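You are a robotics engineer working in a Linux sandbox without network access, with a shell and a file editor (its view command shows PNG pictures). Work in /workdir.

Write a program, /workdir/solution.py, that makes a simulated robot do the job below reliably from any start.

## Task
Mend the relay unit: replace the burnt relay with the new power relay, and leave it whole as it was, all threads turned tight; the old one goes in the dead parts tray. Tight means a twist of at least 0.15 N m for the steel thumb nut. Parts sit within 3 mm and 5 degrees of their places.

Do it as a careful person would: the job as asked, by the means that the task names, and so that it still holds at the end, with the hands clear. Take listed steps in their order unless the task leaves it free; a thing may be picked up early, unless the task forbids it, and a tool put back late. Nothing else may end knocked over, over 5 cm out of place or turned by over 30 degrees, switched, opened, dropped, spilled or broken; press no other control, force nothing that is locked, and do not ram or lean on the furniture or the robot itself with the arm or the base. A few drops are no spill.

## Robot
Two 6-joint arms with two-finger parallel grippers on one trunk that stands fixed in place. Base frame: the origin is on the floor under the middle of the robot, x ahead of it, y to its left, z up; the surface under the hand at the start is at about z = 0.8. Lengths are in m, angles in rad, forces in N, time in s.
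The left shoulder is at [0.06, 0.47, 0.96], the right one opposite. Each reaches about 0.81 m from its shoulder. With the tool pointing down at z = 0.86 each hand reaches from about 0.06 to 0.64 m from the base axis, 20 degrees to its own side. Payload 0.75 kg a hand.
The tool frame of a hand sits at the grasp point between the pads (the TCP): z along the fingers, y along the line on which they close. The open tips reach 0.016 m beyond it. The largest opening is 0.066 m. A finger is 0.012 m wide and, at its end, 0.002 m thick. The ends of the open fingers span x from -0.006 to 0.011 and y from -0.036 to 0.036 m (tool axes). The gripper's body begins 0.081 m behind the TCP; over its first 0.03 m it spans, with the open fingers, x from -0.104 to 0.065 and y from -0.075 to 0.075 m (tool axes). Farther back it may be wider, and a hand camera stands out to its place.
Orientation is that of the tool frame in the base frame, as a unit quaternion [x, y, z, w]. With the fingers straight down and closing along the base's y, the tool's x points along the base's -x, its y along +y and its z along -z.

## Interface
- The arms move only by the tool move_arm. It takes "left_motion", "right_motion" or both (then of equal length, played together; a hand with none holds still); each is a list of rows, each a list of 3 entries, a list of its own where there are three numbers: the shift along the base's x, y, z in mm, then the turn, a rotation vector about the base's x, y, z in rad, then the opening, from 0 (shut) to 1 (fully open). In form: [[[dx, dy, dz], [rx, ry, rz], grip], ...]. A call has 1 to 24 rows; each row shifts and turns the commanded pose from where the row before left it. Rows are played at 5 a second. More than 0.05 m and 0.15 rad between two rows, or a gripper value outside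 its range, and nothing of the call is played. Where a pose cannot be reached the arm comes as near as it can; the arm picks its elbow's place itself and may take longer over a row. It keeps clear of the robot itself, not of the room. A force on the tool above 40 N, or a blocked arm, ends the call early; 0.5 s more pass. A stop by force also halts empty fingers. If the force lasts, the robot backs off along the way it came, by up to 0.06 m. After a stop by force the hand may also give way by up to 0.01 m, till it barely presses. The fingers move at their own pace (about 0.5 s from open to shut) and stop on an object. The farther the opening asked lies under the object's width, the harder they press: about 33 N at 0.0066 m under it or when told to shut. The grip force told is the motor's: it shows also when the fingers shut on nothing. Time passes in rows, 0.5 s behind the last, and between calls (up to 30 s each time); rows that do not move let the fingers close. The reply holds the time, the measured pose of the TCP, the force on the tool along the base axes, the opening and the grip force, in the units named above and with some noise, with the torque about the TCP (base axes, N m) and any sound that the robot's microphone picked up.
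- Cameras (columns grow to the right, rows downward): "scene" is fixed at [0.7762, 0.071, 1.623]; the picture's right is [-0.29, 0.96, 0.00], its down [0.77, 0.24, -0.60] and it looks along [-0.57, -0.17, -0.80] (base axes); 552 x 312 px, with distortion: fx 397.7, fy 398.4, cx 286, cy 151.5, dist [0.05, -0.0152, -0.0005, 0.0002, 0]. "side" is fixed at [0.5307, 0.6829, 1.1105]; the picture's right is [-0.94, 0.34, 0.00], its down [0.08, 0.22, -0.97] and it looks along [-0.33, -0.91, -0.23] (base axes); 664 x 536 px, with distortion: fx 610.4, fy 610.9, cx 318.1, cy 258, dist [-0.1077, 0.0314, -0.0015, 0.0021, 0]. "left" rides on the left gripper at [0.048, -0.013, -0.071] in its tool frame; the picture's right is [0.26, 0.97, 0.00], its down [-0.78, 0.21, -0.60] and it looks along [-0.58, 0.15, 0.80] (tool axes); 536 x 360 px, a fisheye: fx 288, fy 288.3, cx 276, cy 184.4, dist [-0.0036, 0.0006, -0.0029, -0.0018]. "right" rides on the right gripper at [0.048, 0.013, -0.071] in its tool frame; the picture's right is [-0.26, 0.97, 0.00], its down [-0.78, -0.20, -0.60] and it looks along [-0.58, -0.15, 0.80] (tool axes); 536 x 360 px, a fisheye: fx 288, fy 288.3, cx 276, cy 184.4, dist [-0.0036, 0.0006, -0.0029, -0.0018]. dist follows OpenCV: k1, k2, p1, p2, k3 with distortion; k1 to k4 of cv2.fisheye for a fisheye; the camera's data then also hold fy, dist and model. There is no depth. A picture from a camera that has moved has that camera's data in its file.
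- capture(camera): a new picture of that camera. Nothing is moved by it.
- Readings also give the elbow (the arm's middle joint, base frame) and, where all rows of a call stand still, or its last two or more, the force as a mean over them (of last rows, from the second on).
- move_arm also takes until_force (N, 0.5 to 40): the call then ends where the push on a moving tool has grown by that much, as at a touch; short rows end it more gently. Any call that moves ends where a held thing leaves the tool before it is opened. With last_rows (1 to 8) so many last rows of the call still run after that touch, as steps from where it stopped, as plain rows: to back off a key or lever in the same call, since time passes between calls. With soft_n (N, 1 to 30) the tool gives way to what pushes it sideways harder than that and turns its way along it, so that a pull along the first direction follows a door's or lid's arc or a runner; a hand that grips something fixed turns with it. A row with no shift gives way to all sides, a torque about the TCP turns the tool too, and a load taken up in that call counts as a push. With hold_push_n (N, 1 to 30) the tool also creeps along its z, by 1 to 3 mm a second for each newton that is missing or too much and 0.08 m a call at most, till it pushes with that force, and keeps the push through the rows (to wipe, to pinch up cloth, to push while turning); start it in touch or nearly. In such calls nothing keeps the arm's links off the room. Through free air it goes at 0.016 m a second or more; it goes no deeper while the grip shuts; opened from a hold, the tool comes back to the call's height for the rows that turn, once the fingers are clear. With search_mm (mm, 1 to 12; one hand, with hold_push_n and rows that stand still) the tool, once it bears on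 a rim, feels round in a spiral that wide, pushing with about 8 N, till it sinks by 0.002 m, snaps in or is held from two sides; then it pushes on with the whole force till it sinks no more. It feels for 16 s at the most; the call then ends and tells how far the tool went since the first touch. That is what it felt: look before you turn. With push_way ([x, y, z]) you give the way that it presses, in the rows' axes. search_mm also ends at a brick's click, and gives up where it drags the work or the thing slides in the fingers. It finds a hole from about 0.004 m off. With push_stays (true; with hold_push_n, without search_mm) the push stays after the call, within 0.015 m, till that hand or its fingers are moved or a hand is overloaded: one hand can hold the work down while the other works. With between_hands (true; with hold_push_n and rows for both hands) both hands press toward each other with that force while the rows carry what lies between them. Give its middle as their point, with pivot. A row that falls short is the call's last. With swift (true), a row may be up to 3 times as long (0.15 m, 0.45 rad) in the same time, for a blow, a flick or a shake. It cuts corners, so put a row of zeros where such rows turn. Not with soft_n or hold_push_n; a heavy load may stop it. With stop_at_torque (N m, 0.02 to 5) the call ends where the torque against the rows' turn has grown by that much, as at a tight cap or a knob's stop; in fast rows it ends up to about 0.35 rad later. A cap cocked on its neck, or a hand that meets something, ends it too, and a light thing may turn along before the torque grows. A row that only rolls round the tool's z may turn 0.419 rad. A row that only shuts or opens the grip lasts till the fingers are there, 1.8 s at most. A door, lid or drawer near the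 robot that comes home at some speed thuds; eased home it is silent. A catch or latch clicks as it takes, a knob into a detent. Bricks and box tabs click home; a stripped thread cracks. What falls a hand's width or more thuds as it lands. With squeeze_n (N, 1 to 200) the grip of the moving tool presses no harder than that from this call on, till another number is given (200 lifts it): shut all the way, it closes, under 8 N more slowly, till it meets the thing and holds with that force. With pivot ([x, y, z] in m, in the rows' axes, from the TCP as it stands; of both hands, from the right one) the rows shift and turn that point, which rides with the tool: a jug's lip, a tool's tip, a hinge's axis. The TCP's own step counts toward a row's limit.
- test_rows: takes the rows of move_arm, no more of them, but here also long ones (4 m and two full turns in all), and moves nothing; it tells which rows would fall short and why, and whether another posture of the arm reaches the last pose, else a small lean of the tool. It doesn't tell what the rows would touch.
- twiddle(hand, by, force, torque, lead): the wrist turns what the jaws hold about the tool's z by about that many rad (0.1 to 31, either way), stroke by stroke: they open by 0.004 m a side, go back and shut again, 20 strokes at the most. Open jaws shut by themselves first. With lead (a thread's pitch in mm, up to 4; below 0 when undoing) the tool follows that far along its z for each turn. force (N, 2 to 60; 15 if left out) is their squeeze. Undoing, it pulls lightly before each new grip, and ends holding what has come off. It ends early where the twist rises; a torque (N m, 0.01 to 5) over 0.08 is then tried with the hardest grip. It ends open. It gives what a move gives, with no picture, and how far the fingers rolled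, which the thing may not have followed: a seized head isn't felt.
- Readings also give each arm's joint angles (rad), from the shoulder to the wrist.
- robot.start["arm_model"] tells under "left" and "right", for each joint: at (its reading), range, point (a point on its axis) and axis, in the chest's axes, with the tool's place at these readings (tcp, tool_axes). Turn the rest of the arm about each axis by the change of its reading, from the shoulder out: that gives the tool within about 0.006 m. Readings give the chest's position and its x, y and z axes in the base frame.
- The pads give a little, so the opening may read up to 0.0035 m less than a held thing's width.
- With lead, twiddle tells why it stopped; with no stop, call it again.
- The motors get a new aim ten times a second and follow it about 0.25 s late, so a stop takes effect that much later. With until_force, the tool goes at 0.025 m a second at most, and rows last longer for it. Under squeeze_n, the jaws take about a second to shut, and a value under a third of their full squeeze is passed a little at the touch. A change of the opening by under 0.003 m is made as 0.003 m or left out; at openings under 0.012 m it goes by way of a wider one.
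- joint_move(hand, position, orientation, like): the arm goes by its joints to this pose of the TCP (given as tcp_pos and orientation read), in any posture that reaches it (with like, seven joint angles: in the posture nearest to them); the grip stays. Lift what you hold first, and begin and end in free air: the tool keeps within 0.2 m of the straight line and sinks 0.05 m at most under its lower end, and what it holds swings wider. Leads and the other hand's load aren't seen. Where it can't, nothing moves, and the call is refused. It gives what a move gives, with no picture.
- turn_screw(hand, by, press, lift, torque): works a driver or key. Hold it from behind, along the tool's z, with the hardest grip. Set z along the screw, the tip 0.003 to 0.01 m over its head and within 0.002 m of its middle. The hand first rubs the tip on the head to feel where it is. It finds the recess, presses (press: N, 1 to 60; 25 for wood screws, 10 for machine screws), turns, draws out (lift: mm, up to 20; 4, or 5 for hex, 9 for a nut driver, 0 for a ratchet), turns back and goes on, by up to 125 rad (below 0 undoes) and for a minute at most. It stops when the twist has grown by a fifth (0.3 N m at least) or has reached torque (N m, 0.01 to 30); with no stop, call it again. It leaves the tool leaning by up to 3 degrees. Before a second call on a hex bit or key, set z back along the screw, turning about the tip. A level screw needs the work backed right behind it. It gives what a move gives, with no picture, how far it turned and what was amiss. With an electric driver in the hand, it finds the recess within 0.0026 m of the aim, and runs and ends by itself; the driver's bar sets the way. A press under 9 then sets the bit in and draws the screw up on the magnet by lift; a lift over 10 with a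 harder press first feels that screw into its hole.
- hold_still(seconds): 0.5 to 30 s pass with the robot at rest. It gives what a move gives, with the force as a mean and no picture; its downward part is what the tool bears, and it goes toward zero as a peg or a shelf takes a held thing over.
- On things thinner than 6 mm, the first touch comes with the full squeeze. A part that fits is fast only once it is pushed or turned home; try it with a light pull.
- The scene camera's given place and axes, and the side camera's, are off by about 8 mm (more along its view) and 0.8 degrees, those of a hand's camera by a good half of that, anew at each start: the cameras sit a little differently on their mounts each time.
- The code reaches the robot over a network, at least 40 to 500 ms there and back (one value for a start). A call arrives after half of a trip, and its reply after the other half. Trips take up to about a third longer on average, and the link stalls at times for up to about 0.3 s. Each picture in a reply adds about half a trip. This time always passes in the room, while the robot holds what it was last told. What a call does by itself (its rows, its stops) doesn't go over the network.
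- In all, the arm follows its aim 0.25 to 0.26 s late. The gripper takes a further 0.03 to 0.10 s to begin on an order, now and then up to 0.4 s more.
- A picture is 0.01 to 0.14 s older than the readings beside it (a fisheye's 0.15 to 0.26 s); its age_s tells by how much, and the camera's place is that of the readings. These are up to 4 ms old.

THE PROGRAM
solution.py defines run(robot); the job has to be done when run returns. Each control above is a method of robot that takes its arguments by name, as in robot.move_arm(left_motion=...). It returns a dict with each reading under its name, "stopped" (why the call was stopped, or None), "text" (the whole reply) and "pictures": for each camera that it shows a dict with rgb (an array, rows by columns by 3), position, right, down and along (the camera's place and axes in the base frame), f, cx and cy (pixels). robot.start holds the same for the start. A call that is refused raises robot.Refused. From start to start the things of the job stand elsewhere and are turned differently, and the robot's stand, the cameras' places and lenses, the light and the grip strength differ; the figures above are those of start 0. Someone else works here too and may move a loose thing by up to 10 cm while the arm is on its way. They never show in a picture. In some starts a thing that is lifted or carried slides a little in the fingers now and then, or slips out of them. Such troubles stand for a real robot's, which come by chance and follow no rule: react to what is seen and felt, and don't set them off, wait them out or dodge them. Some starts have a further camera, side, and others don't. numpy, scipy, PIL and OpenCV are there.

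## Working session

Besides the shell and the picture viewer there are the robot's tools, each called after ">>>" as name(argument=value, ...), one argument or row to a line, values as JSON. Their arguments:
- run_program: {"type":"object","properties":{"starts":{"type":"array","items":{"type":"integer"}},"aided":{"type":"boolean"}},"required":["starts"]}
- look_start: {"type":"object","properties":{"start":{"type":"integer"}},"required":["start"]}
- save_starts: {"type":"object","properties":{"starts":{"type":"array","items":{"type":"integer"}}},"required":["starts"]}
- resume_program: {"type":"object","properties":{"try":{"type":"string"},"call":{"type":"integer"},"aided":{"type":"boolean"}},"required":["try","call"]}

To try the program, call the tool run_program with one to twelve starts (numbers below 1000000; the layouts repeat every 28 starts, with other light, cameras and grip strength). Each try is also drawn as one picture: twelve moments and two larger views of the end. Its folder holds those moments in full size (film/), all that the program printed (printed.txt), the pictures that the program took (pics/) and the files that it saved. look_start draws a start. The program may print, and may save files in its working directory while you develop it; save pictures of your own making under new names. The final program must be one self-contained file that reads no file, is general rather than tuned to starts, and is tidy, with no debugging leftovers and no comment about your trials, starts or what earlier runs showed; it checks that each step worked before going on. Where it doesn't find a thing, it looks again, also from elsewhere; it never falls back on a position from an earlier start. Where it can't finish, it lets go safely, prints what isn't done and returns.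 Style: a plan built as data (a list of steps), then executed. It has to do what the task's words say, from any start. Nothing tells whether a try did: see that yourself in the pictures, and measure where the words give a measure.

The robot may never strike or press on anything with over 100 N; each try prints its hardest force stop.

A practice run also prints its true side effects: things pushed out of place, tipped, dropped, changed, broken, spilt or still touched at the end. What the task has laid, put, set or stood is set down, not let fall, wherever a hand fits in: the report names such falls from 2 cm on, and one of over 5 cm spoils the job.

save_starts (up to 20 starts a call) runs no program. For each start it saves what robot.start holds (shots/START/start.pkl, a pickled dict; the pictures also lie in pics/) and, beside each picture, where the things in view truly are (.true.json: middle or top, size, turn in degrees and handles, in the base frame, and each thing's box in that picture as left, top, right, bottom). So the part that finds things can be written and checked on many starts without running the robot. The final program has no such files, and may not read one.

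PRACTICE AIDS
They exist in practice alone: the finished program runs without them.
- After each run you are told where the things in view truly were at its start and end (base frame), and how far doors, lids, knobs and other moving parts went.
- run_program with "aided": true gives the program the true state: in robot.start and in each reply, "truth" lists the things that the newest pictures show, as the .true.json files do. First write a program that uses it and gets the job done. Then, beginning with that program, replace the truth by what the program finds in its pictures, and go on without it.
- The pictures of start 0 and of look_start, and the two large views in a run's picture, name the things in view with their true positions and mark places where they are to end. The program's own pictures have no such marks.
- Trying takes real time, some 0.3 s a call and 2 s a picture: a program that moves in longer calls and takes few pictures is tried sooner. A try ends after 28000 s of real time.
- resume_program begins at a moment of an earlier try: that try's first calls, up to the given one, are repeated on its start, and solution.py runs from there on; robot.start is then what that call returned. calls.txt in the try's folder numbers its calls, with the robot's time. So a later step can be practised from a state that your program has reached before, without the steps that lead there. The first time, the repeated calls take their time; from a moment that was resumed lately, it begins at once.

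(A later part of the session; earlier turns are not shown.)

```bash
cd /workdir; sed -n 275,490p src/f_job.py
```

```text
    def line_up(self, hand, place):
        """Brings the load to place(), by sight of both it and the unit."""
        hand.go(hand.leaned(place() @ inv(hand.hold), place()[:3, 3]), 0.0007)
        for _ in range(4):
            if not self.unit.refit(hand.look(), [self.unit.pose]):
                raise Trouble("the unit is not where it was")
            way = gap(hand.carried, place())[:3] * [1, 1, 0]
            if norm(way) < 0.0005:
                break
            hand.settle(hand.tool[:3, 3] + way, 0.0004)

    def seat(self, hand, place, clear, entered, force):
        """Lowers the load from a clear height till it has entered its place; where it catches, feels round."""
        def height():
            return hand.carried[2, 3] - place[2, 3]

        for offset in np.multiply(COMPASS, 0.0015):
            hand.settle(hand.tool[:3, 3] + apply(place, offset + UP * clear) - hand.carried[:3, 3], 0.0004)
            hand.creep(-UP * (clear + 0.004), 0.0025, 5)
            if height() > entered:
                hand.feel_in(force)
            if height() < entered:
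                return
            hand.creep(UP * max(clear - height(), 0.002), 0.004, 12)
            hand.look()
        raise Trouble(f"the {hand.load.name} does not go into its place")

    def misfit(self, hand, part, place, play):
        """How far a part's top is seen from where it should be when the part sits at place()."""
        def top():
            return apply(place(), UP * part.level)

        shot = self.approach(hand, self.unit, lambda: hand.view(top(), 0.005, top()[2]), (0.045,))
        guesses = [place() @ shift(z=z * MM) for z in (0, 3, 6, 9)]
        guesses += [place() @ pose(rot(np.multiply(axis, 80 * play)), UP * play) for axis in COMPASS[1:]]
        spread = [play, play, 0.004, 40 * play, 40 * play, 0.01]
        fit = best_fit(part.shape, [(shot, shot.pose)], guesses, spread, (4, 3, 2, 2))
        if fit.score < 0.4:
            part.lost = True
            raise Trouble(f"the {part.name} does not show in its place")
        return apply(fit.pose, UP * part.level) - top()

    # ---- small parts, however they lie

    def crowding(self, part, T):
        """By how much the open gripper, on its way in to this grip on a part, lacks room."""
        points, needs = GRIPPER
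        points, needs = apply(T, np.vstack([points, points - UP * 0.025])), np.tile(needs, 2)
        rooms = [thing.shape.room(apply(inv(thing.pose), points)) for thing in self.others(part)
                 if norm(thing.pose[:3, 3] - T[:3, 3]) < thing.berth + 0.15]
        rooms.append(points[:, 2] - BENCH - 2 * (needs - 0.003))
        return max((needs - np.min(rooms, 0)).max(), 0)

    def best_grip(self, hand, part):
        """The best grip across a tumbled part: near to upright, square to the part, in reach and with room."""
        M, choices = part.pose @ part.middle, []
        tips = [M[:3, 3] - UP * 0.003, M[:3, 3] + M[:3, 2] * part.leeway, M[:3, 3] + UP * part.leeway / 2]
        for face, slant, pitch, rank in product(range(part.faces), np.linspace(-0.3, 0.3, 5),
                                                np.linspace(-0.6, 0.6, 7), range(3)):
            y = M[:3, :3] @ spin(face * 2 * np.pi / part.faces)[:, 1]
            if abs(y[2]) < 0.72:
                level, side = unit(y * [1, 1, 0]), slant - np.arcsin(y[2])
                R = np.c_[np.cross(UP, level), level, -UP] @ rot([side, 0, 0]) @ rot([0, pitch, 0])
                T = pose(R, np.maximum(tips[rank], LOWEST)) @ inv(PAD)
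                askew = abs(wrap(np.arccos(R[:, 2] @ M[:3, 2]), np.pi / 2))
                cost = (300 * self.crowding(part, T) + 100 * max(hand.stretch(T) - 0.585, 0) + 2 * abs(slant)
                        + 0.6 * abs(side) + 0.5 * abs(pitch) + 0.3 * askew + 5 * max(askew - 0.62, 0) + 0.3 * rank)
                choices.append((cost + self.chance.uniform(0, 0.1), T))
        choices = sorted(choices, key=lambda choice: choice[0])[:30]
        return min(choices, key=lambda choice: choice[0] + 0.05 * hand.roll_at(choice[1]) ** 2)[1]

    def take_tumbled(self, hand, part, grip, *square):
        """Closes on a part's sides, which the pads set square and centre."""
        hand.grip, part.lost = 0.64, True
        hand.close_in(hand.within_roll(grip), 0.04, 0.006)
        hand.grasp(part)
        middle, part.lost = hand.hold @ part.middle, True
        middle[1, 3] = 0
        hand.hold = squared(middle, *[way @ hand.tool[:3, :3] for way in square], np.eye(3)[1]) @ inv(part.middle)
        hand.lift(0.03)

    def lay_out(self, hand, part, yard):
        """Sets a part down flat on free bench; one that lies gets its foot to the right."""
        if not hand.load:
            self.take_tumbled(hand, part, self.best_grip(hand, part))
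        held = squared(hand.hold, np.eye(3)[1], UP)[:3, :3]
        R = max((spin(side * np.pi / 2) @ DOWN @ held for side in (1, -1)), key=lambda R: round(R[1, 2]))
        hand.put_down(part.shape.resting(R, yard))

    def tip_up(self, hand, part, yard):
        """Takes a laid-out part at a slant, turns it a quarter toward upright and sets it down again."""
        M = part.pose @ part.middle
        foot = unit(M[:3, 2] * [-1, -1, 0]) if M[2, 2] > -0.5 else np.array([0, -1, 0])
        R = np.c_[foot, np.cross(foot, UP), -UP] @ rot([0, 0.61, 0])
        tip = np.maximum(M[:3, 3] + R[:, 2] * 0.004, LOWEST)
        self.take_tumbled(hand, part, pose(R, tip) @ inv(PAD), UP)
        R = rot(hand.tool[:3, 1] * (part.tip - np.pi / 2)) @ hand.carried[:3, :3]
        hand.put_down(part.shape.resting(R, yard + [0, 0.14, 0]), floor=0.885)

    def top_grip(self, hand, part):
        if isinstance(part, Relay):
            return hand.within_roll(part.pose @ RELAY_GRIP)
        point = part.pose[:3, 3]
        part.pose = pose(spin(hand.bearing(point)), point)
        return hand.leaned(part.pose @ self.nut_grip(part), point + UP * 0.0095)

    def set_upright(self, hand, part):
        """Brings a loose relay or nut onto its foot, with room to be taken from above."""
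        for _ in range(9):
            if part.lost and not hand.load:
                self.find(hand, part)
            if part.fitted:
                return
            M = part.pose @ part.middle
            if not hand.load and M[2, 2] > 0.95 and self.crowding(part, self.top_grip(hand, part)) < 0.004:
                return
            yard = self.free_place(hand, part, YARD_ROOM, hand.shoulder + [0.34, 0, 0])
            if not hand.load and max(M[1, 2], -M[2, 2]) > 0.9 and norm(M[:2, 3] - yard[:2]) < 0.04:
                self.tip_up(hand, part, yard)
            else:
                self.lay_out(hand, part, yard)
        raise Trouble(f"the {part.name} does not stay upright")

    def fetch(self, hand, part):
        """Takes a relay or nut from above, unless it turns out to sit in its place on the unit."""
        if part.lost or not hand.load:
            self.set_upright(hand, part)
            if not part.fitted:
                self.pick(hand, part, lambda: self.top_grip(hand, part))

    # ---- getting to know the bench

    def overviews(self):
        """Pictures of the whole bench: from the fixed cameras, then from the hands held high."""
        for hand in self.hands:
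            hand.rest()
        for camera in ("scene", "side"):
            if camera in self.link.robot.start["pictures"]:
                yield self.link.overview(camera)
        for hand in self.hands:
            for side in (0.2, 0.45):
                hand.travel(pose(DOWN, [0.28, side * np.sign(hand.shoulder[1]), 1.1]), 0.02)
                yield hand.look()
            hand.rest()

    def spot_unit(self):
        for picture in self.overviews():
            fit = spot_cover(picture, self.unit.shape)
            if fit and fit.score > 0.65:
                return pose(spin(heading(fit.pose)), [*fit.pose[:2, 3], BENCH])
        raise Trouble("the relay unit is not to be seen")

    def survey(self, hand, anchor):
        """Looks at the unit from several sides and calibrates the hand on it."""
        hand.grip, shots, top = 0.6, [], apply(anchor, [0, 0, 0.085])
        for back, height, roll, lean in SURVEY:
            R = spin(hand.bearing(top) + roll)
            view = pose(R @ rot([0, lean, 0]) @ DOWN, anchor[:3, 3] + R @ [-back, 0, height])
            view = hand.leaned(view, top, spare=0.008)
            view[2, 3] = max(view[2, 3], 0.958)
            hand.go(hand.leaned(view, spare=0.008), 0.03, 0.04)
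            self.link.call("hold_still", seconds=0.5)
            shots.append(hand.shoot(masked=False))
        return learn_arm(hand, shots, self.unit.shape, anchor)

    def calibrate(self):
        """Both hands learn their true places from the unit, which the fixed camera watches meanwhile."""
        before = self.spot_unit()
        by_right = self.survey(self.use(self.right), before)
        by_left = self.survey(self.use(self.left), by_right)
        if norm(gap(before, self.spot_unit()) * [1, 1, 0, 0, 0, 0.1]) > 0.007:
            raise Trouble("the unit has been moved")
        self.left.bias, self.unit.pose = by_right @ inv(by_left), by_right

    def map_bench(self):
        """Finds the bare bench, the tray, the new relay and its holder."""
        self.bench = Bench()
        for hand in self.hands:
            hand.grip = 1.0
            for side in (0.7, 0.5, 0.27):
                hand.travel(pose(DOWN, [0.3, side * np.sign(hand.shoulder[1]), 1.07]), 0.02)
                self.bench.add(hand.look())
            hand.rest()
        self.tray.pose = shift(0.03, 0.22) @ self.unit.pose
        self.find_flat(self.left, self.tray, 0.22)
        self.find_relay(self.right, self.relay)
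        self.find_holder()

    def stand_relay(self):
        self.set_upright(self.use(self.right), self.relay)

    def choose_spots(self):
        """Finds places where the cover and the nuts can wait, and gives each nut to the nearer hand."""
        point = self.free_place(self.right, self.cover, COVER_ROOM, self.right.shoulder + [0.34, -0.35, 0])
        self.cover.spot = pose(spin(-np.pi / 2), point - UP * 0.024)
        for index, nut in enumerate(self.nuts):
            stud = self.unit.pose @ shift(*nut.stud)
            nut.hand = min(self.hands, key=lambda hand: hand.distance(stud))
            wish = stud[:3, 3] + [0.1, 0, 0]
            point = self.free_place(nut.hand, nut, [(0, 0.05)], wish, [self.cover] + self.nuts[:index])
            nut.spot = pose(spin(nut.hand.bearing(point)), point)

    # ---- the nuts

    def stud(self, nut, height):
        """The pose of a nut whose foot is this high on its stud."""
        point = apply(self.unit.pose, [*nut.stud, height])
        return pose(spin(nut.hand.bearing(point)), point)

    def nut_grip(self, nut):
        """The tool's pose in the nut's frame: leaned as far as the way to the stud asks for."""
        top = self.stud(nut, 0.106)
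        return inv(top) @ nut.hand.leaned(top @ pose(DOWN, UP * 0.02), apply(top, UP * 0.0095), spare=0.006)

    def aim_at_nut(self, nut, rise):
```

```bash
cd /workdir; cat src/c_arm.py src/e_hand.py
```

```text
# ---------------------------------------------------------------- arms

def ducked(T):
    """This pose of a tool, low enough for its arm to pass under the lamp at the bench's left end."""
    x, y, z = T[:3, 3]
    return shift(z=min(0.955 + 3 * max(0.33 - x, 0) + 1.5 * max(0.3 - y, 0) - z, 0)) @ T


class Arm:
    """One arm, moved by true poses: joint offsets and friction are made up for."""

    JOINTS = [0, 1, 3, 4, 5, 6]
    HAND, REACH = 0.2, 0.598
    SLACK = np.array([4.0, 0.0, 8.0, 3.6, 3.2, 4.0]) * 1e-3

    def __init__(self, link, hand):
        self.link, self.hand = link, hand
        start = link.reply
        model = start["arm_model"][hand]
        chest = np.array(start["chest position"])
        self.home = pose(rot(rotvec(np.array(model["tool_axes"]).T)), model["tcp"] + chest)
        self.points = np.array(model["point"])[self.JOINTS] + chest
        axes = unit(np.array(model["axis"])[self.JOINTS])
        self.signs = np.r_[np.ones(5), np.sign(axes[5] @ self.home[:3, 2])]
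        self.axes = axes * self.signs[:, None]
        self.zero = np.array(model["at"])[self.JOINTS] * self.signs
        self.shoulder = self.points[1]
        self.offsets, self.bias = np.zeros(6), np.eye(4)
        self.lag = np.zeros(6)
        self.grip = 1.0
        self.axis = -UP
        self.read_mount = inv(self.read_pose()) @ camera_pose(start["pictures"][hand])
        self.mount = self.read_mount.copy()

    def read(self, name):
        return np.array(self.link.reply[self.hand + "_" + name])

    def read_pose(self):
        return pose(Rotation.from_quat(self.read("orientation")).as_matrix(), self.read("tcp_pos"))

    @property
    def width(self):
        return float(self.read("gripper_width"))

    def chain(self, q):
        """Tool pose and Jacobian at these joint angles."""
        T, points, axes = np.eye(4), np.zeros((6, 3)), np.zeros((6, 3))
        for j, R in enumerate(rot(self.axes * (q - self.zero)[:, None])):
            points[j], axes[j] = apply(T, self.points[j]), T[:3, :3] @ self.axes[j]
            T = T @ pose(R, self.points[j] - R @ self.points[j])
        T = T @ self.home
        return T, np.c_[np.cross(axes, T[:3, 3] - points), axes].T

    def solve(self, T, q):
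        """Joint angles near q for a tool pose, and what they fall short by."""
        for _ in range(40):
            now, J = self.chain(q)
            error = gap(now, T)
            if np.abs(error).max() < 1e-5:
                break
            step = np.linalg.solve(J.T @ J + 1e-5 * np.eye(6), J.T @ error)
            q = q + step * min(1.0, 0.4 / np.abs(step).max())
        return q, np.abs(error).max()

    def joints(self, read_pose=None):
        seed = self.read("joint angles")[self.JOINTS] * self.signs
        return self.solve(self.read_pose() if read_pose is None else read_pose, seed)[0]

    def tool_at(self, q):
        """The tool's true pose at these joint readings."""
        return self.bias @ self.chain(q + self.offsets)[0]

    def readings_at(self, T, q):
        """The joint readings, near q, at which the tool truly has this pose."""
        return self.solve(inv(self.bias) @ T, q + self.offsets)[0] - self.offsets

    @property
    def tool(self):
        return self.tool_at(self.joints())

    def slack(self, T):
        """Half the dead band of each joint; the shoulder's grows with its load."""
        slack = self.SLACK.copy()
        slack[1] = 0.0013 + 0.0215 * norm((T[:3, 3] - self.shoulder)[:2])
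        return slack

    def bearing(self, point):
        """Direction from the shoulder to a point, seen from above."""
        return np.arctan2(point[1] - self.shoulder[1], point[0] - self.shoulder[0])

    def distance(self, T):
        """How far a pose is from the shoulder, seen from above."""
        return norm(T[:2, 3] - self.shoulder[:2])

    def reaches(self, point):
        """Whether the hand can work over this point of the bench."""
        return self.distance(shift(*point)) < 0.66 and point[0] > 0.215

    def stretch(self, T):
        """How far the wrist is from the shoulder at this pose."""
        return norm(apply(inv(self.bias) @ T, [0, 0, -self.HAND]) - self.shoulder)

    def leaned(self, T, pivot=None, axis=None, spare=0.0):
        """This pose, leaned about the pivot just enough to bring it within reach."""
        pivot = shift(*(T[:3, 3] if pivot is None else pivot))
        inward = spin(self.bearing(T[:3, 3]))[:, 1] * -1
        axis = inward if axis is None else axis * np.sign(axis @ inward)
        for angle in np.arange(0, 0.8, 0.005):
            leaned = pivot @ pose(rot(axis * angle)) @ inv(pivot) @ T
            if self.stretch(leaned) < self.REACH - spare:
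                return leaned
        raise Trouble(f"the {self.hand} hand does not reach there")

    def roll_at(self, T):
        """The wrist's roll at this pose."""
        seed = np.array([self.zero[0], 0, 1.2, 0, 1.3, 0])
        turned = self.bearing(T[:3, 3]) - self.bearing(self.home[:3, 3])
        seed[0] += turned * self.axes[0, 2]
        seed[5] = rotvec(self.chain(seed)[0][:3, :3].T @ T[:3, :3])[2]
        return wrap(self.readings_at(T, seed)[5])

    def route(self, goal, step, detour=0.0):
        """Poses and joint readings along the straight line, unwinding the wrist if need be."""
        q, start = self.joints(), self.tool
        way, swing = goal[:3, 3] - start[:3, 3], swing_to(start[:3, 2], goal[:3, 2])
        roll = rotvec((rot(swing) @ start[:3, :3]).T @ goal[:3, :3])[2] + detour
        count = int(max(norm(way) / step, np.hypot(norm(swing), roll) / 0.125)) + 1
        route = []
        for share in np.arange(1, count + 1) / count:
            T = ducked(moved(start, np.r_[way, swing] * share) @ pose(spin(roll * share)))
            q = self.readings_at(T, q)
            route.append((T, q))
        if abs(q[5]) > np.pi and not detour:
            return self.route(goal, step, wrap(q[5]) - q[5])
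        return route

    def follow(self, goal, step):
        """Moves once along the straight line to a true pose; the arm's sag stays in its plane."""
        route, q = self.route(goal, step), self.joints()
        lag, aims, count = self.lag, [q + self.lag], len(route)
        for T, joints in route:
            last, q = q, joints
            lag = np.clip(lag + 10 * (q - last), -self.slack(T), self.slack(T))
            aims.append(q + lag)
        sag = swing_to(self.chain(aims[0])[0][:3, 2], self.axis)
        poses = [turned(self.chain(aim)[0], rot(self.axes[0] * (aim[0] - aims[0][0])) @ sag) for aim in aims]
        steps = [gap(a, b) for a, b in zip(poses, poses[1:])]
        steps[-1:] = [steps[-1] * 0.65, steps[-1] * 0.35] if count > 1 else steps[-1:]
        self.play(steps + [np.zeros(6)])
        self.note_lag(lag, q - self.joints(), self.slack(goal))

    def slide(self, way, step=0.012):
        """Shifts the tool without a turn of its aim, which is the steadier kind of move."""
        q = self.joints()
        T, J = self.chain(q + self.offsets)
        slack, to_joints = self.slack(T), inv(J)[:, :3]
        count = int(norm(way) / step) + 1
        aims = np.outer(np.arange(1, count + 1) / count, way)
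        wanted = aims.copy()
        for _ in range(200):
            lags = self.lag + aims @ to_joints.T
            aims += 0.3 * (wanted - (lags - np.clip(lags, -slack, slack)) @ J[:3].T)
        steps = np.diff(np.vstack([np.zeros(3), aims, aims[-1]]), axis=0)
        self.play(np.c_[steps, 0 * steps])
        lag = np.clip(lags[-1], -slack, slack)
        self.note_lag(lag, q + lags[-1] - lag - self.joints(), slack)

    def note_lag(self, lag, short, slack):
        """Keeps where each joint rests in its dead band; one that was dragged is at the edge."""
        dragged = np.abs(lag) > 0.99 * slack
        self.lag = np.clip(lag + np.where(dragged, 0.2, 1.0) * short, -slack, slack)

    def go(self, goal, within=0.004, step=0.03):
        """Moves to a true pose and corrects until the tool is that near to it."""
        goal = ducked(goal)
        for _ in range(3):
            self.follow(goal, step)
            if norm(gap(self.tool, goal)[3:]) < (0.012 if within < 0.004 else 0.06):
                break
        self.settle(goal[:3, 3], within)
        if norm(gap(self.tool, goal) * [1, 1, 1, 0.05, 0.05, 0.05]) > within + 0.008:
            raise Trouble(f"the {self.hand} hand did not get to its place")

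    def settle(self, point, within):
        for _ in range(10):
            way = point - self.tool[:3, 3]
            if norm(way * [1, 1, 0.5]) < within or norm(self.read("force")) > 25:
                break
            self.slide(way)

    def creep(self, way, stride, force):
        """Shifts the tool stride by stride, up or down; tells whether it got there unhindered."""
        start, along = self.tool[:3, 3], unit(way)
        for _ in range(int((2 * norm(way) + 0.04) / stride)):
            before = self.tool[:3, 3]
            rest = (start + way - before) @ along
            if rest < 0.0007:
                return True
            asked = min(rest, stride)
            self.slide(along * asked + 0.7 * (start + way - before - along * rest), 0.005)
            push = -self.read("force")[2] * np.sign(along[2]) - force
            if push > 8 or push > 0 and (self.tool[:3, 3] - before) @ along < 0.5 * asked:
                break
        return False

    def press(self, *forces):
        """Bears on something firm with each of these forces in turn, then takes the strain out of the arm."""
        start, asked = self.read_pose(), np.zeros(6)
        for force in forces:
            for _ in range(14):
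                excess = self.read("force") - UP * force
                if norm(excess * [0.5, 0.5, 1]) < 2 or not -0.012 < gap(start, self.read_pose())[2] < 0.001:
                    break
                step = np.r_[np.clip(excess / [4000, 4000, 2500], -0.005, 0.005), 0, 0, 0]
                self.play([step, np.zeros(6)])
                asked += step
        for _ in range(3):
            step = gap(start, self.read_pose()) - asked
            self.play([step / 2, step / 2, np.zeros(6)])
            asked += step

    def feel_in(self, force):
        """Presses the load on the rim where it has caught, and feels round till it sinks."""
        self.play(np.zeros((3, 6)), hold_push_n=force, search_mm=3, push_way=[0, 0, -1])
        self.lag = np.zeros(6)

    def set_grip(self, width):
        self.grip = float(np.clip(width / 0.066, 0, 1))
        self.play(np.zeros((2, 6)))

    def shoot(self, masked=True):
        """A picture of the hand's camera, with its true place and the fingers masked."""
        shot = Picture(self.link.robot.capture(camera=self.hand)["pictures"][self.hand])
        shot.joints = self.joints(shot.pose @ inv(self.read_mount))
        shot.width = self.width
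        return self.place(shot) if masked else shot

    def place(self, shot):
        shot.pose = self.tool_at(shot.joints) @ self.mount
        shot.hidden = finger_mask(shot, self.mount, shot.width, 3)
        shot.balance(shot.smooth[~grown(~shot.hidden, 12)])
        return shot

    def rolls(self, angle, rise=0.0, pace=0.4):
        """Steps that roll the wrist alone, by this angle about the tool's z."""
        count = int(abs(angle) / pace) + 1
        return [np.r_[UP * rise, self.axis * angle] / count] * count

    def wind(self, *angles):
        """Rolls the wrist to each of these angles in turn."""
        self.play([step for turn in np.diff([self.joints()[5], *angles]) for step in self.rolls(turn)])

    def find_axis(self, end):
        """Rolls half a turn, up to this wrist angle, to learn the axis of the commanded pose."""
        self.wind(end - np.sign(end) * np.pi)
        before = self.read_pose()[:3, 2]
        self.play(self.rolls(np.sign(end) * np.pi))
        self.axis = unit(self.axis + (self.read_pose()[:3, 2] - before) / 2)

    def play(self, steps, **options):
        rows = []
        for step in steps:
            turn = 0.41 if norm(np.cross(step[3:], self.axis)) < 1e-6 else 0.145
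            parts = int(max(norm(step[:3]) / 0.048, norm(step[3:]) / turn)) + 1
            rows += [[(step[:3] / parts / MM).tolist(), (step[3:] / parts).tolist(), self.grip]] * parts
            self.axis = rot(step[3:]) @ self.axis
        for first in range(0, len(rows), 24):
            motion = {self.hand + "_motion": rows[first:first + 24]}
            reply = self.link.call("move_arm", **motion, **options)
            if reply["stopped"]:
                self.axis = self.read_pose()[:3, 2]
                break
        return reply


class Link:
    """The line to the robot; it keeps the newest readings."""

    def __init__(self, robot):
        self.robot, self.reply = robot, robot.start

    def call(self, control, **arguments):
        self.reply = getattr(self.robot, control)(**arguments)
        return self.reply

    def overview(self, camera):
        """A picture of a fixed camera, balanced on the robot's grey plinth."""
        picture = Picture(self.robot.capture(camera=camera)["pictures"][camera])
        plinth = picture.pixels(np.mgrid[0.02:0.18:9j, -0.35:0.35:30j, 0.83:0.83:1j].reshape(3, -1).T)
        picture.balance(picture.colours(plinth[picture.inside(plinth)]))
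        return picture



# ---------------------------------------------------------------- things

class Thing:
    """Something on the bench. Its clearest outline lies at `level`; other things keep `berth` away from it."""

    pose, fitted, lost = None, False, False

    def __init__(self, name, shape, level, berth):
        self.name, self.shape, self.level, self.berth = name, shape, level, berth

    def standing(self, T):
        return pose(spin(heading(T)), [*T[:2, 3], BENCH])

    def refit(self, shot, guesses):
        """Takes the best pose that the picture bears out; tells whether there is one."""
        tilt = 0.04 if self.lost else 0.007
        guesses = [shift(*way) @ self.standing(T) for T in guesses for way in np.multiply(COMPASS, 0.004)]
        fit = best_fit(self.shape, [(shot, shot.pose)], guesses, [0.006, 0.006, 0.003, tilt, tilt, 0.05])
        if fit.score > 0.65 and fit.count > 35:
            self.pose = fit.pose
        return self.pose is fit.pose


class Part(Thing):
    """A thing that is carried. It is `fitted` to the unit, or loose; `lost` when its pose has to be found anew.

    The fingers find it `width` wide, or up to `wider` more, and carry it at the height `carry`; `slop` tells
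    how far it may shift in them. It waits at its `spot`. A small part is gripped round its `middle`, on one
    of its `faces`, or up to `leeway` beside it, and drops the last `tip` radians by itself when it is tipped up;
    its `colour` shows as a patch whose size lies between its `areas` (square mm).
    """

    fitted, spot, wider = True, None, 0.006

    def standing(self, T):
        return T if self.lost else levelled(T)


class Cover(Part):
    width, carry, slop = 0.0125, 0.99, [0.002, 0.001, 0.002, 0.02, 0.06, 0.02]

    def __init__(self):
        super().__init__("cover", cover_shape(), 0.085, 0.11)


class Nut(Part):
    """A thumb nut; on its stud it is undone by `rise`."""

    width, carry, slop = 0.022, 0.946, [0.003, 0.001, 0.002, 0.01, 0.012, 0.001]
    middle, faces, leeway, tip, areas = shift(z=0.01), 12, 0.001, 0.2, (180, 800)

    def __init__(self, stud):
        super().__init__("thumb nut", nut_shape(), 0.015, 0.025)
        self.stud, self.rise, self.hand, self.colour = np.array(stud) * MM, 0.0, None, Picture.steel


class Relay(Part):
    width, carry = 0.0227, 0.97
    middle, faces, leeway, tip, areas = RELAY_MIDDLE, 4, 0.007, 0.0, (300, 2000)

    def __init__(self, burnt):
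        super().__init__("burnt relay" if burnt else "new relay", relay_shape(not burnt), 0.045, 0.03)
        if burnt:
            self.colour, self.slop, self.wider = Picture.brown, None, 0.03
        else:
            self.colour, self.slop, self.fitted = Picture.orange, [0.003, 0.001, 0.003, 0.02, 0.06, 0.02], False


# ---------------------------------------------------------------- hands

PAD = shift(0.004, 0, 0.016)


class Hand(Arm):
    """An arm and its load; `hold` is the load's pose in the tool frame."""

    def __init__(self, link, hand):
        super().__init__(link, hand)
        self.load, self.hold = None, None

    def play(self, steps, **options):
        reply = super().play(steps, **options)
        surprise = reply["stopped"] and not options
        if surprise:
            self.link.call("hold_still", seconds=1.0)
        if self.load and self.width < 0.6 * self.load.width:
            thing, self.load = self.load, None
            thing.pose, thing.lost = self.carried, True
            self.set_grip(thing.width + 0.014)
            self.slide(UP * 0.03)
            raise Trouble(f"the {thing.name} slipped out of the {self.hand} hand")
        if surprise:
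            raise Trouble(f"the {self.hand} arm was stopped: {reply['stopped']}")
        return reply

    @property
    def carried(self):
        return self.tool @ self.hold

    def look(self):
        """A steady picture; the load is measured in it, then masked."""
        self.link.call("hold_still", seconds=0.5)
        shot = self.shoot()
        if self.load and self.load.slop:
            guesses = [shift(*self.tool[2, :3] * -sunk * MM) @ self.hold for sunk in (0, 2.5, 5, 7.5, 10, 12.5)]
            fit = best_fit(self.load.shape, [(shot, self.mount)], guesses, self.load.slop)
            if fit.score > 0.7:
                self.hold = fit.pose
        if self.load:
            shot.hide(apply(self.carried, self.load.shape.points), 5)
        return shot

    def view(self, point, back, height, roll=0.0, aside=0.0):
        """A pose for looking at a point: so far back and aside from it, at this height."""
        R = spin(self.bearing(point) + roll)
        place = np.r_[point[:2], height] - R @ [back, aside, 0]
        place[0] += max(0.23 - self.distance(shift(*place)), 0)
        return self.leaned(pose(R @ DOWN, place), spare=0.008)

    def within_roll(self, T):
        """This pose, rolled just enough to keep the wrist off its stops."""
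        roll = self.roll_at(T)
        return T @ pose(spin(np.clip(roll, -2.95, 2.95) - roll))

    def travel(self, goal, within=0.004, floor=None):
        """Goes to a pose; a longer way leads up, across above the floor, and down."""
        floor = floor or (self.load.carry if self.load else 0.942)
        here = self.tool
        way = gap(here, goal)
        if norm(way[:2]) > 0.015 or norm(way[3:]) > 0.3:
            for T in (here, goal):
                if T[2, 3] < floor - 0.005:
                    self.go(self.leaned(shift(z=floor - T[2, 3]) @ T), 0.008)
        self.go(goal, within)

    def rest(self):
        point = self.shoulder + [0.24, 0.08 * np.sign(self.shoulder[1]), 0.08]
        if norm(self.tool[:3, 3] - point) > 0.03:
            self.travel(self.view(point, 0, point[2]), 0.02)

    def pinch(self, thing):
        """Shuts the fingers and checks by their width that the thing is between them."""
        opening = self.width
        self.set_grip(0)
        if not -0.003 < self.width - thing.width < thing.wider:
            self.set_grip(opening)
            self.slide(-0.03 * self.tool[:3, 2])
            raise Trouble(f"the {self.hand} fingers missed the {thing.name}")

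    def grasp(self, thing):
        self.pinch(thing)
        self.load, self.hold, thing.lost = thing, inv(self.tool) @ thing.pose, False

    def lift(self, height):
        """Lifts the load just taken; one that sticks is set back and let go."""
        start, part = self.tool[2, 3], self.load
        if not self.creep(UP * height, 0.008, 14):
            self.creep(UP * (start - self.tool[2, 3]), 0.005, 5)
            self.release()
            part.lost = True
            raise Trouble(f"the {part.name} sticks")

    def close_in(self, grip, run=0.025, short=0.003):
        """Goes the last part of the way to a grip along the fingers, feeling for obstacles."""
        self.travel(grip @ shift(z=-run), 0.0008)
        if not self.creep(grip[:3, 3] - self.tool[:3, 3], 0.007, 5):
            self.slide(-0.001 * grip[:3, 2])
            if norm(grip[:3, 3] - self.tool[:3, 3]) > short + 0.001:
                self.slide(-run * grip[:3, 2])
                raise Trouble(f"something is in the way of the {self.hand} fingers")

    def release(self, back=0.03):
        """Lets go, and backs off along the fingers."""
        self.load.pose, self.load = self.carried, None
        self.set_grip(self.width + 0.016)
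        self.slide(-back * self.tool[:3, 2])

    def put_down(self, place, floor=None):
        """Lowers the load until it bears on its place, and lets go."""
        self.travel(self.leaned(shift(z=0.022) @ place @ inv(self.hold)), 0.003, floor)
        self.look()
        height = self.carried[2, 3] - place[2, 3]
        if self.creep(-UP * (height - 0.008), 0.006, 5) and self.creep(-UP * 0.02, 0.002, 4.5):
            raise Trouble(f"the {self.load.name} found nothing to stand on")
        if self.carried[2, 3] - place[2, 3] > 0.016:
            raise Trouble(f"something is in the way of the {self.load.name}")
        self.release()
```

```bash
cd /workdir; cat src/b_vision2.py dev/wrap.py dev/lib.py
```

```text
RELAY_MIDDLE = shift(z=0.029)


def relay_skin():
    """Patches of a relay's surface about its middle: place, normal times area, part (case, label, foot, pins)."""
    patches = []
    for paint, low, high, count in ((0, (-14, -12, 14.2), (14, 12, 45), (6, 6, 7)),
                                    (2, (-14, -12, 9), (14, 12, 14.2), (6, 6, 2)),
                                    (3, (-8, -9, 0), (8, 9, 9), (4, 4, 2))):
        cell = np.subtract(high, low) / count
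        for index in np.ndindex(*count):
            for axis in range(3):
                for side, last in ((-1, 0), (1, count[axis] - 1)):
                    normal = np.eye(3)[axis] * side
                    point = low + (np.add(index, 0.5) + normal / 2) * cell
                    if index[axis] == last and (axis < 2 or (paint, side) in ((0, 1), (2, -1))):
                        label = axis == 2 and paint == 0 and abs(point[0]) < 10 and abs(point[1]) < 9
                        patches.append(np.r_[point * MM, normal * cell.prod() / cell[axis], paint + label])
    patches = np.array(patches)
    return apply(inv(RELAY_MIDDLE), patches[:, :3]), patches[:, 3:6], patches[:, 6].astype(int)


def patches_of(picture, part, near, radius):
    """Place, pixels and area of the patches of a part's colour and size around a place, nearest first."""
    found = []
    for blob in blobs(part.colour(picture), 25):
        place = picture.on_level(blob.mean(0), near[2])[0]
        area = len(blob) * (norm(place - picture.pose[:3, 3]) / picture.focal[0] / MM) ** 2
        if part.areas[0] < area < part.areas[1] and norm(place - near) < radius:
            found.append((place, blob, area))
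    return sorted(found, key=lambda patch: norm(patch[0] - near))


def meeting_point(eyes, rays, near):
    """The point nearest to some rays, drawn faintly toward a guess."""
    across = np.eye(3) - rays[:, :, None] * rays[:, None]
    pull = 0.002 * np.eye(3)
    return np.linalg.solve(across.sum(0) + pull, np.einsum("nij,nj->i", across, eyes) + pull @ near)


def paint_maps(picture, colour, blob):
    """How well each pixel suits a relay's case of this colour, its label, its black foot and its pins."""
    warm, _, light = picture.hues(0.4)
    hull = cv2.fillConvexPoly(np.zeros(warm.shape, np.uint8), cv2.convexHull(blob.astype(np.int32)), 1)
    case = colour(picture) & grown(hull, 2)
    if colour is Picture.orange:
        lead = picture.smooth[..., 0] - picture.smooth[..., 2] * np.exp(picture.grey[0] - picture.grey[2])
        case &= lead > 0.3 * cv2.dilate(lead, np.ones((3, 3)))
    bench = np.median(light[grown(hull, 16) & ~grown(hull, 6)])
    plain, lighter = np.clip(4 * warm + 1.4, -0.4, 0.8), np.clip(2 * (light - bench), 0, 1)
    label = np.where(case | ~grown(hull, 1), -1, 3 * lighter - 1)
    foot = np.where(case, -1, np.where(hull, plain - 1.4 * lighter, plain))
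    pins = np.where(grown(hull, 2), 0, lighter * (plain > 0.4))
    if colour is Picture.brown:
        label, foot = case * 2 - 1, np.where(case, 0, plain * (light < 0.3))
    maps = np.dstack([case * 2 - 1, label, foot, pins]) * ~picture.hidden[..., None]
    return cv2.GaussianBlur(maps.astype(np.float32), (0, 0), 1.2)


def match_relay(views, colour, near):
    """A relay's pose, however it lies, from (picture, patch of its case's colour) pairs; and the match's merit."""
    points, normals, paint = relay_skin()
    coloured = paint <= (colour is Picture.brown)
    maps = [paint_maps(picture, colour, blob) for picture, blob in views]
    eyes = np.array([picture.pose[:3, 3] for picture, _ in views])

    def locate(pixels):
        rays = [picture.pose[:3, :3] @ picture.rays(p)[0] for (picture, _), p in zip(views, pixels)]
        return meeting_point(eyes, np.array(rays), near)

    def merit(turns, place):
        total, middles = 0, []
        for (picture, blob), suits, eye in zip(views, maps, eyes):
            lens = (picture.pixels(place + np.eye(3) * MM) - picture.pixels(place)) / MM
            sight = turns.transpose(0, 2, 1) @ (eye - place)
            area = np.maximum(sight @ normals.T - (points * normals).sum(1), 0) / norm(eye - place)
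            spread = points @ turns.transpose(0, 2, 1) @ lens / (1 - sight @ points.T / (sight[0] @ sight[0]))[..., None]
            shown = area * coloured + 1e-6
            middles.append(blob.mean(0) - np.einsum("np,npk->nk", shown, spread) / shown.sum(1)[:, None])
            index = np.clip(np.rint(spread + middles[-1][:, None]).astype(int), 0, picture.size - 1)
            total = total + (area * suits[index[..., 1], index[..., 0], paint]).sum(1) / 1000
        return total / len(views), np.array(middles)

    place, chance = locate([blob.mean(0) for _, blob in views]), np.random.default_rng(0)
    turns = Rotation.random(6000, random_state=0).as_matrix()
    place = locate(np.median(merit(turns[:200], place)[1], 1))
    turns = turns[np.argsort(-merit(turns, place)[0])[:100]]
    for stride in (0.14, 0.1, 0.07, 0.05, 0.03, 0.02):
        tries = rot(chance.normal(0, stride, (30, 3)) * (np.arange(30) > 0)[:, None]) @ turns[:, None]
        merits, middles = merit(tries.reshape(-1, 3, 3), place)
        turns = tries[np.arange(len(turns)), merits.reshape(-1, 30).argmax(1)]
        best = merits.argmax()
        place = locate(middles[:, best])
    return pose(tries.reshape(-1, 3, 3)[best], place) @ inv(RELAY_MIDDLE), merits[best]


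def shade(picture, T, y0, y1):
    """Mean log brightness of a band of the label of the relay at pose T; nan where it is hidden."""
    band = np.mgrid[-9:9:37j, y0:y1:9j, 45:45:1j].reshape(3, -1).T * MM
    pixels = picture.pixels(apply(T, band))
    return np.log(picture.colours(pixels).mean(1) + 5).mean() if picture.inside(pixels).all() else np.nan


class Bench:
    """A map of where the pictures show bare bench."""

    CELL = 0.005

    def __init__(self):
        self.cells = np.mgrid[0.1:0.7:self.CELL, -0.95:0.95:self.CELL, BENCH:BENCH:1j][..., 0].transpose(1, 2, 0)
        self.votes = np.zeros(self.cells.shape[:2])

    def add(self, picture):
        """Bare bench is blue and no brighter than its surroundings; near pictures count most."""
        warm, green, light = (cv2.medianBlur(hue.astype(np.float32), 5) for hue in picture.hues(1.2))
        blue = (warm < -0.2) & (np.abs(green) < 0.1) & ~picture.hidden
        if blue.mean() < 0.02:
            return
        v, u = np.indices(blue.shape) / 300
        terms = np.dstack([u ** 0, u, v, u * u, u * v, v * v])
        bare = blue & (light < terms @ np.linalg.lstsq(terms[blue], light[blue], rcond=None)[0] + 0.45)
        sight = apply(inv(picture.pose), self.cells)
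        pixels = picture.project(sight)
        seen = picture.inside(pixels, 12) & (unit(sight)[..., 2] > 0.55)
        self.votes += seen * (picture.pick(bare, pixels) - 0.55) / norm(sight, axis=2) ** 4

    def distances(self, point):
        return norm(self.cells[..., :2] - point[:2], axis=2)

    def place_for(self, discs, shoulder, wish, taken):
        """A point near the wish and in easy reach, with free bench in these discs (shift along y, radius)."""
        bare = cv2.medianBlur((self.votes > 0).astype(np.uint8), 5)
        room = cv2.distanceTransform(np.pad(bare, 1), cv2.DIST_L2, 5)[1:-1, 1:-1] * self.CELL
        room = np.min([room] + [self.distances(point) - radius for point, radius in taken], 0)
        spare = np.min([np.roll(room, -round(y / self.CELL), 1) - radius for y, radius in discs], 0)
        for y, _ in discs:
            spare[np.abs(self.distances(shoulder - [0, y, 0]) - 0.385) > 0.125] = -1
        merit = np.minimum(spare, 0.005) + 0.1 * np.minimum(spare, 0.03) - 0.02 * self.distances(wish)
        best = np.unravel_index(merit.argmax(), merit.shape)
        if spare[best] < -0.025:
            raise Trouble("no free place shows on the bench")
        return self.cells[best]


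# ---- development wrapper
import traceback,time as _time
class Proxy:
    def __init__(s,robot,n=0): s.r=robot; s.start=robot.start; s.Refused=robot.Refused; s.n=n; s.truth={}; s.t=robot.start.get('time',0)
    def __getattr__(s,name):
        def f(**k):
            try: r=getattr(s.r,name)(**k)
            except s.Refused as e: P('   REFUSED',name,e); s.n+=1; raise
            s.n+=1; s.t=r.get('time',s.t)
            if name=='capture':
                s.seen=[t for t in r.get('truth',[]) if 'centre' in t]
            else:
                x=extra(r)
                x=[y[:130] for y in x if not y.startswith(('truth','stops so far'))]
                if x and x!=s.__dict__.get('last'): P('   !! #%d t%.0f'%(s.n,s.t),x)
                s.last=x
            return r
        return f
G={'k':0,'job':None}
def tru(name,near=None):
    T=[t for t in getattr(G['job'].link.robot,'seen',[]) if name in t['name']]
    if near is not None: T=sorted(T,key=lambda t:norm(np.array(t['centre'][:2])-near[:2]))[:1]
    return ' '.join('T[%s y%s t%s]'%(' '.join('%.0f'%(c*1000) for c in t['centre']),t['yaw'],t['tilt']) for t in T)
NAMES={'relay unit':'relay unit','dead parts tray':'tray','cover':'unit cover','thumb nut':'nut','new relay':'power relay','burnt relay':'burnt','relay holder':'holder'}
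def mm(v): return '['+' '.join('%.1f'%x for x in np.ravel(v)*1000)+']'
def patch(cls,name,after=None,before=None):
    old=getattr(cls,name)
    def new(self,*a,**k):
        c=before(self,*a,**k) if before else None
        r=old(self,*a,**k)
        if after: after(self,r,c,*a,**k)
        return r
    setattr(cls,name,new)
def now(): r=G['job'].link.robot; return '#%d t%.0f'%(r.n,r.t)
def _shot(s,r,c,*a,**k):
    G['k']+=1; r.k=G['k']; G['shot']=r
def _keep(r):
    d=dict(r.__dict__); d.pop('smooth'); d['hidden']=np.packbits(d['hidden']); keep('p%03d'%r.k,d=d)
patch(Arm,'shoot',_shot)
def _look(s,r,c):
    r.mount=s.mount; r.hold=s.hold if s.load else None; _keep(r)
    if s.load: P('   look p%03d'%r.k,s.load.name,'dhold',mm(gap(c,s.hold)),'hold',mm(s.hold[:3,3]),'fit %.2f/%d'%G.get('fit',(0,0)),tru(NAMES[s.load.name],s.tool[:3,3]))
patch(Hand,'look',_look,lambda s:s.hold)
_bf=best_fit
def best_fit(*a,**k):
    f=_bf(*a,**k); G['fit']=(f.score,f.count); G['last']=f; return f
def _refit(s,r,c,shot,guesses):
    P('   see p%03d'%shot.k,s.name,'OK' if r else 'FAIL','%.2f/%d'%G['fit'],'d',c is not None and mm(gap(c,G['last'].pose)),'at',mm(G['last'].pose[:3,3]),'%.1f'%np.degrees(heading(G['last'].pose)),tru(NAMES[s.name],G['last'].pose[:3,3]))
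    shot.fit=G['last'].pose; shot.guess=c; shot.shape=(s.shape.points,s.shape.ways,s.shape.solids); _keep(shot)
patch(Thing,'refit',_refit,lambda s,*a:s.pose)
def _creep(s,r,c,way,stride,force): P('   creep',s.hand[0],mm(way),r,'went',mm(s.tool[:3,3]-c),'F',s.read('force'),now())
patch(Arm,'creep',_creep,lambda s,*a:s.tool[:3,3])
def _go(s,r,c,goal,within=0.004,step=0):
    e=gap(s.tool,goal)
    if norm(e[:3])>within*1.6+0.0004 or norm(e[3:])>(0.02 if within<0.004 else 0.07): P('   go off',s.hand[0],within,mm(e),now())
patch(Arm,'go',_go)
patch(Arm,'find_axis',lambda s,r,c,end:P('   axis changed by',mm(s.axis-c),'sag',mm(s.axis-s.read_pose()[:3,2]),'tool z',mm(s.tool[:3,2])),lambda s,e:s.axis.copy())
patch(Hand,'grasp',lambda s,r,c,t:P('  grasp',s.hand,t.name,'w',s.width,'f',s.read('grip_force'),'hold',mm(s.hold[:3,3]),'moved',mm(s.tool[:3,3]-c),now()),lambda s,t:s.tool[:3,3])
patch(Arm,'set_grip',lambda s,r,c,w:w==0 and G.__setitem__('w',s.width))
patch(Hand,'release',lambda s,r,c,*a:P('  release',s.hand,c.name,mm(c.pose[:3,3]),'z',mm(c.pose[:3,2]),now()),lambda s,*a:s.load)
patch(Job,'stroke',lambda s,r,c,nut,angle,*a,**k:P('   stroke %.1f %.2f'%(nut.rise*1000,angle),r,'to %.2f'%(nut.hand.joints()[5]+angle/2),'err',mm(nut.hand.tool[:3,3]-s.aim_at_nut(nut,nut.rise)),now()),lambda s,nut,*a,**k:nut.hand.joints()[5])
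patch(Job,'misfit',lambda s,r,c,h,t,p,*a:P('  proud p%03d'%G['k'],t.name,mm(r),'%.2f/%d'%G['fit'],tru(NAMES[t.name],p()[:3,3])))
patch(Job,'find_relay',lambda s,r,c,h,t:P('  relay p%03d'%G['k'],t.name,t.fitted,mm(apply(t.pose,[0,0,0.0225])),'axis',t.pose[:3,2],'head %.0f'%np.degrees(heading(t.pose)),'merit %.2f'%G['merit'],tru(NAMES[t.name],t.pose[:3,3]),now()))
_ft=fit_tumbled
def fit_tumbled(shots,shape,turns,ground,*a):
    r=_ft(shots,shape,turns,ground,*a); nut=len(turns)==len(NUT_TURNS); name='thumb nut' if nut else 'cover'
    P('   sight p%03d'%G['k'],name,'%.2f/%d'%(r.score,r.count),'contrast %.2f'%steel_contrast(shots,apply(r.pose,shape.points)),mm(apply(r.pose,[0,0,0.0075 if nut else 0.064])),'tilt %.0f'%np.degrees(np.arccos(r.pose[2,2])),'head %.0f'%np.degrees(heading(r.pose)),tru(NAMES[name],r.pose[:3,3]),now())
    shot=G['shot']; shot.fit=r.pose; shot.shape=(shape.points,shape.ways,shape.solids); shot.ground=ground; _keep(shot); return r
def _lf(s,r,c,h,t,*a):
    r.truths=getattr(s.link.robot,'seen',[]); r.unit=s.unit.pose; r.last=t.pose; _keep(r)
patch(Job,'look_for',_lf)
patch(Job,'best_grip',lambda s,r,c,h,t:P('  best grip z',r[:3,2],'y',r[:3,1],'crowd %.0f'%(1000*s.crowding(t,r)),'roll %.1f'%h.roll_at(r)))
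patch(Job,'free_place',lambda s,r,c,h,t,*a:P('  place',t.name,h.hand,mm(r[:2])))
patch(Job,'tip_up',None,lambda s,*a:P('  tip up'))
patch(Arm,'feel_in',lambda s,r,c,f:P('   feel_in went',mm(s.tool[:3,3]-c),now()),lambda s,f:s.tool[:3,3])
patch(Job,'survey',lambda s,r,c,h,a:P('  cal',h.hand,np.degrees(h.offsets),mm(r[:3,3]),'%.1f'%np.degrees(heading(r)),tru('relay unit'),now()))
patch(Job,'find_burnt',lambda s,r,c:P('  socket',s.socket,tru('burnt')))
patch(Job,'line_up',lambda s,r,c,h,p,*a:P('  lined',mm(gap(h.carried,p())),now()))
patch(Job,'seat',lambda s,r,c,h,p,*a:P('  seated',mm(gap(p,h.carried)),now()))
PLAN=[(e[0],getattr(Job,e[1].__name__ if e[1].__name__!='new' else 0),*e[2:]) for e in PLAN]
_mr=match_relay
def match_relay(*a):
    r=_mr(*a); G['merit']=r[1]; P('   match',[v[0].k for v in a[0]],'%.2f'%r[1]); return r
def print(*a):
    import builtins; builtins.print(*a); P('PRINT',now(),*a,'w',G.get('w'))
def dump(job,name):
    r,job.link.robot,rep,job.link.reply=job.link.robot,None,job.link.reply,None
    def st(o): return {k:v for k,v in o.__dict__.items() if k not in('link',)}
    things=[job.unit,job.tray,job.cover,*job.nuts,job.relay,job.burnt,job.holder]
    d=dict(n=r.n,k=G['k'],hands=[{**st(h),'load':things.index(h.load) if h.load else None} for h in job.hands],
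           things=[{k:(v.hand if k=='hand' and v else v) for k,v in st(t).items() if k in('pose','fitted','stud','hand','spot','lost','rise')} for t in things],
           bench=st(job.bench),rest={k:v for k,v in st(job).items() if isinstance(v,(np.ndarray,int,float,type(None)))},start={k:r.start[k] for k in r.start if k!='pictures'},cams={c:{k:v for k,v in p.items() if k!='rgb'} for c,p in r.start['pictures'].items()})
    job.link.robot,job.link.reply=r,rep; keep(name,**d)
def load(robot,path):
    d=pickle.load(open(path,'rb')); p=Proxy(robot,d['n']); G['k']=d['k']; reply=robot.start; p.start={**d['start'],'pictures':d['cams']}
    job=Job(p); job.link.reply=reply; things=[job.unit,job.tray,job.cover,*job.nuts,job.relay,job.burnt,job.holder]
    for h,s in zip(job.hands,d['hands']): h.__dict__.update({**s,'load':None if s['load'] is None else things[s['load']]})
    for t,s in zip(things,d['things']):
        t.__dict__.update(s)
        if s.get('hand'): t.hand=job.hands[HANDS.index(s['hand'])]
    job.bench.__dict__.update(d['bench']); job.__dict__.update(d['rest']); job.mark(job.cover,job.cover.fitted)
    if 'spare' in d['rest']: job.cover.spot=pose(spin(-np.pi/2),job.spare-UP*0.024); job.unit.fitted=job.tray.fitted=False; job.old=1
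    return job
RESUME=None; STOP=99; DROPS={}; SEED=0
_play=Arm.play
def _dropping(s,steps,**o):
    if s.load and G.get('drop') is not None and not o and not (s.load.fitted and s.load.name!='cover'):
        for i,st in enumerate(steps):
            G['drop']-=norm(st[:3])
            if G['drop']<0:
                G['drop']=None; w=s.width
                if i: _play(s,steps[:i])
                s.grip=(w+0.008)/0.066; _play(s,list(steps[i:i+1])+[np.zeros(6)]*3); s.grip=0.0
                P('INJECTED DROP',s.load.name,mm(s.carried[:3,3]),now()); return _play(s,np.zeros((4,6)))
    return _play(s,steps,**o)
Arm.play=_dropping
def run(robot):
    first=RESUME[1] if RESUME else 0
    job=G['job']=load(robot,'/workdir/runs/%s/c%02d.pkl'%RESUME) if RESUME else Job(Proxy(robot))
    first+=getattr(job,'old',0); G['rng']=np.random.default_rng(int(abs(robot.start['right_tcp_pos'][0])*1e4)+SEED)
    try:
        for index,entry in enumerate(PLAN[:STOP]):
            if index<first: continue
            G['drop']=G['rng'].uniform(*DROPS[index]) if index in DROPS else None
            dump(job,'c%02d'%index); P('STEP',index,entry[0],now())
            if not attempt(job,*entry):
                job.let_go(); print('Not done:',entry[0]); return
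        dump(job,'c%02d'%min(STOP,len(PLAN))); print('Done',now())
    except Exception as e: P(traceback.format_exc()); print('CRASH',repr(e)[:100])
patch(Arm,'press',lambda s,r,c,*f:P('   press',f,'went',mm(gap(c[0],s.tool)),'F',s.read('force'),'calls',G['job'].link.robot.n-c[1],now()),lambda s,*f:(s.tool,G['job'].link.robot.n))
patch(Arm,'set_grip',lambda s,r,c,w:c[1] and w>0.01 and norm(gap(c[0],s.tool)[:3])>0.0025 and P('   sprang',mm(gap(c[0],s.tool))),lambda s,w:(s.tool,s.grip==0))
import glob,os,pickle,sys
_cwd=os.getcwd(); os.chdir('/tmp')
for f in sorted(glob.glob('/workdir/src/[a-y]_*.py'))+['/workdir/dev/dbg.py']: exec(compile(open(f).read(),f,'exec'))
os.chdir(_cwd)
def pic(path):
    s=Picture.__new__(Picture); s.__dict__.update(pickle.load(open('/workdir/runs/'+path+'.pkl','rb'))['d'])
    s.smooth=cv2.GaussianBlur(s.rgb.astype(np.float32),(0,0),0.6); s.__dict__.setdefault('grey',np.zeros(3))
    if s.hidden.ndim==1: s.hidden=np.unpackbits(s.hidden)[:s.rgb[...,0].size].reshape(s.rgb.shape[:2])>0
    return s
def sheet(ims,n,f='/workdir/v/a.png'):
    ims=list(ims); H=max(i.shape[0] for i in ims); W=max(i.shape[1] for i in ims)
    ims=[np.pad(i,((0,H-i.shape[0]),(0,W-i.shape[1]),(0,0))) for i in ims]
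    while len(ims)%n: ims.append(np.zeros_like(ims[0]))
    cv2.imwrite(f,np.ascontiguousarray(np.vstack([np.hstack(ims[i:i+n]) for i in range(0,len(ims),n)])[...,::-1]))
def ortho(s,T,z,x0,x1,y0,y1,sc=5,gam=0.7,grid=10):
    X,Y=np.meshgrid(np.arange(x0,x1,1/sc),np.arange(y1,y0,-1/sc))
    uv=s.pixels(apply(T,np.stack([X,Y,X*0+z],-1)*MM)).astype(np.float32)
    im=cv2.remap((255*(s.rgb/255.)**gam).astype(np.uint8),uv[...,0],uv[...,1],cv2.INTER_CUBIC)
    if grid:
        for x in range(int(np.ceil(x0/grid))*grid,int(x1),grid):
            for y in range(int(np.ceil(y0/grid))*grid,int(y1),grid): cv2.circle(im,(int((x-x0)*sc),int((y1-y)*sc)),2 if x==0 or y==0 else 1,(255,0,255),-1)
    return im
class Fixed(Shape):
    cnt=None
    def add(self,p,w):
        self.n=getattr(self,'n',[])+[len(p)]; return Shape.add(self,p,w)
    def line(self,a,b):
        if self.cnt is None: return Shape.line(self,a,b)
        a,way=np.array(a,float),np.subtract(b,a); trim=min(1/norm(way),0.25); sh=np.linspace(trim,1-trim,self.cnt[len(getattr(self,'n',[]))])[:,None]
        return self.add(a+sh*way,way+0*sh)
    def ring(self,x,y,z,r):
        if self.cnt is None: return Shape.ring(self,x,y,z,r)
        a=np.linspace(0,2*np.pi,self.cnt[len(getattr(self,'n',[]))],endpoint=False); sp=np.c_[np.cos(a),np.sin(a),0*a]
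        return self.add([x,y,z]+r*sp,np.cross(UP,sp))
def bundle(make,par,obs,step=2,reaches=(6,5,4,3,2,2,2),free=None,prior=2.,spread=[0.001]*3+[0.004]*3):
    """obs: [pic, T(thing in base)]"""
    def mk(p,cnt):
        m=Fixed(step); m.cnt=cnt; make(m,p); return m
    cnt=mk(par,None).n; names=free or list(par); par=dict(par); par0=dict(par); G0=[o[1].copy() for o in obs]
    for reach in reaches:
        m=mk(par,cnt); dP=[(mk({**par,k:par[k]+0.01},cnt).points-m.points)/0.01 for k in names]
        H=np.eye(len(names))*0.1/prior**2; b=H@np.array([par[k]-par0[k] for k in names]); sc=[]
        for o,g in zip(obs,G0):
            s=o[0]; f=Fit(m,[(s,s.pose)],g if reach>3 else o[1],spread,(reach,reach)); o[1]=f.pose; T=inv(s.pose)@f.pose; sc.append(f.score)
            i,px,n=outline(s,m,T); off,st=s.edges(px,n,reach); r,J=f.misses(np.eye(4),s,inv(s.pose),m.points[i],n,px+n*off[:,None])
            w=np.clip(st/8-0.4,0,1)/(1+(r/max(0.35*reach,0.6))**2)**2
            K=np.stack([(d[i]*J[:,:3]).sum(1) for d in dP],1); W=np.diag(0.25/np.square(spread))
            A=J.T@(J*w[:,None])+W; Bm=J.T@(K*w[:,None]); e=gap(np.eye(4),inv(g)@f.pose)
            H+=K.T@(K*w[:,None])-Bm.T@np.linalg.solve(A,Bm); b+=K.T@(w*r)-Bm.T@np.linalg.solve(A,J.T@(w*r)+W@e)
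        x=-np.linalg.solve(H,b)
        for k,v in zip(names,x): par[k]+=v
    sd=0.4*np.sqrt(np.diag(inv(H)))
    print(np.round(sc,2),' '.join('%s=%.2f(%.2f)'%(k,par[k],s_) for k,s_ in zip(names,sd)))
    return par,mk(par,cnt)
```

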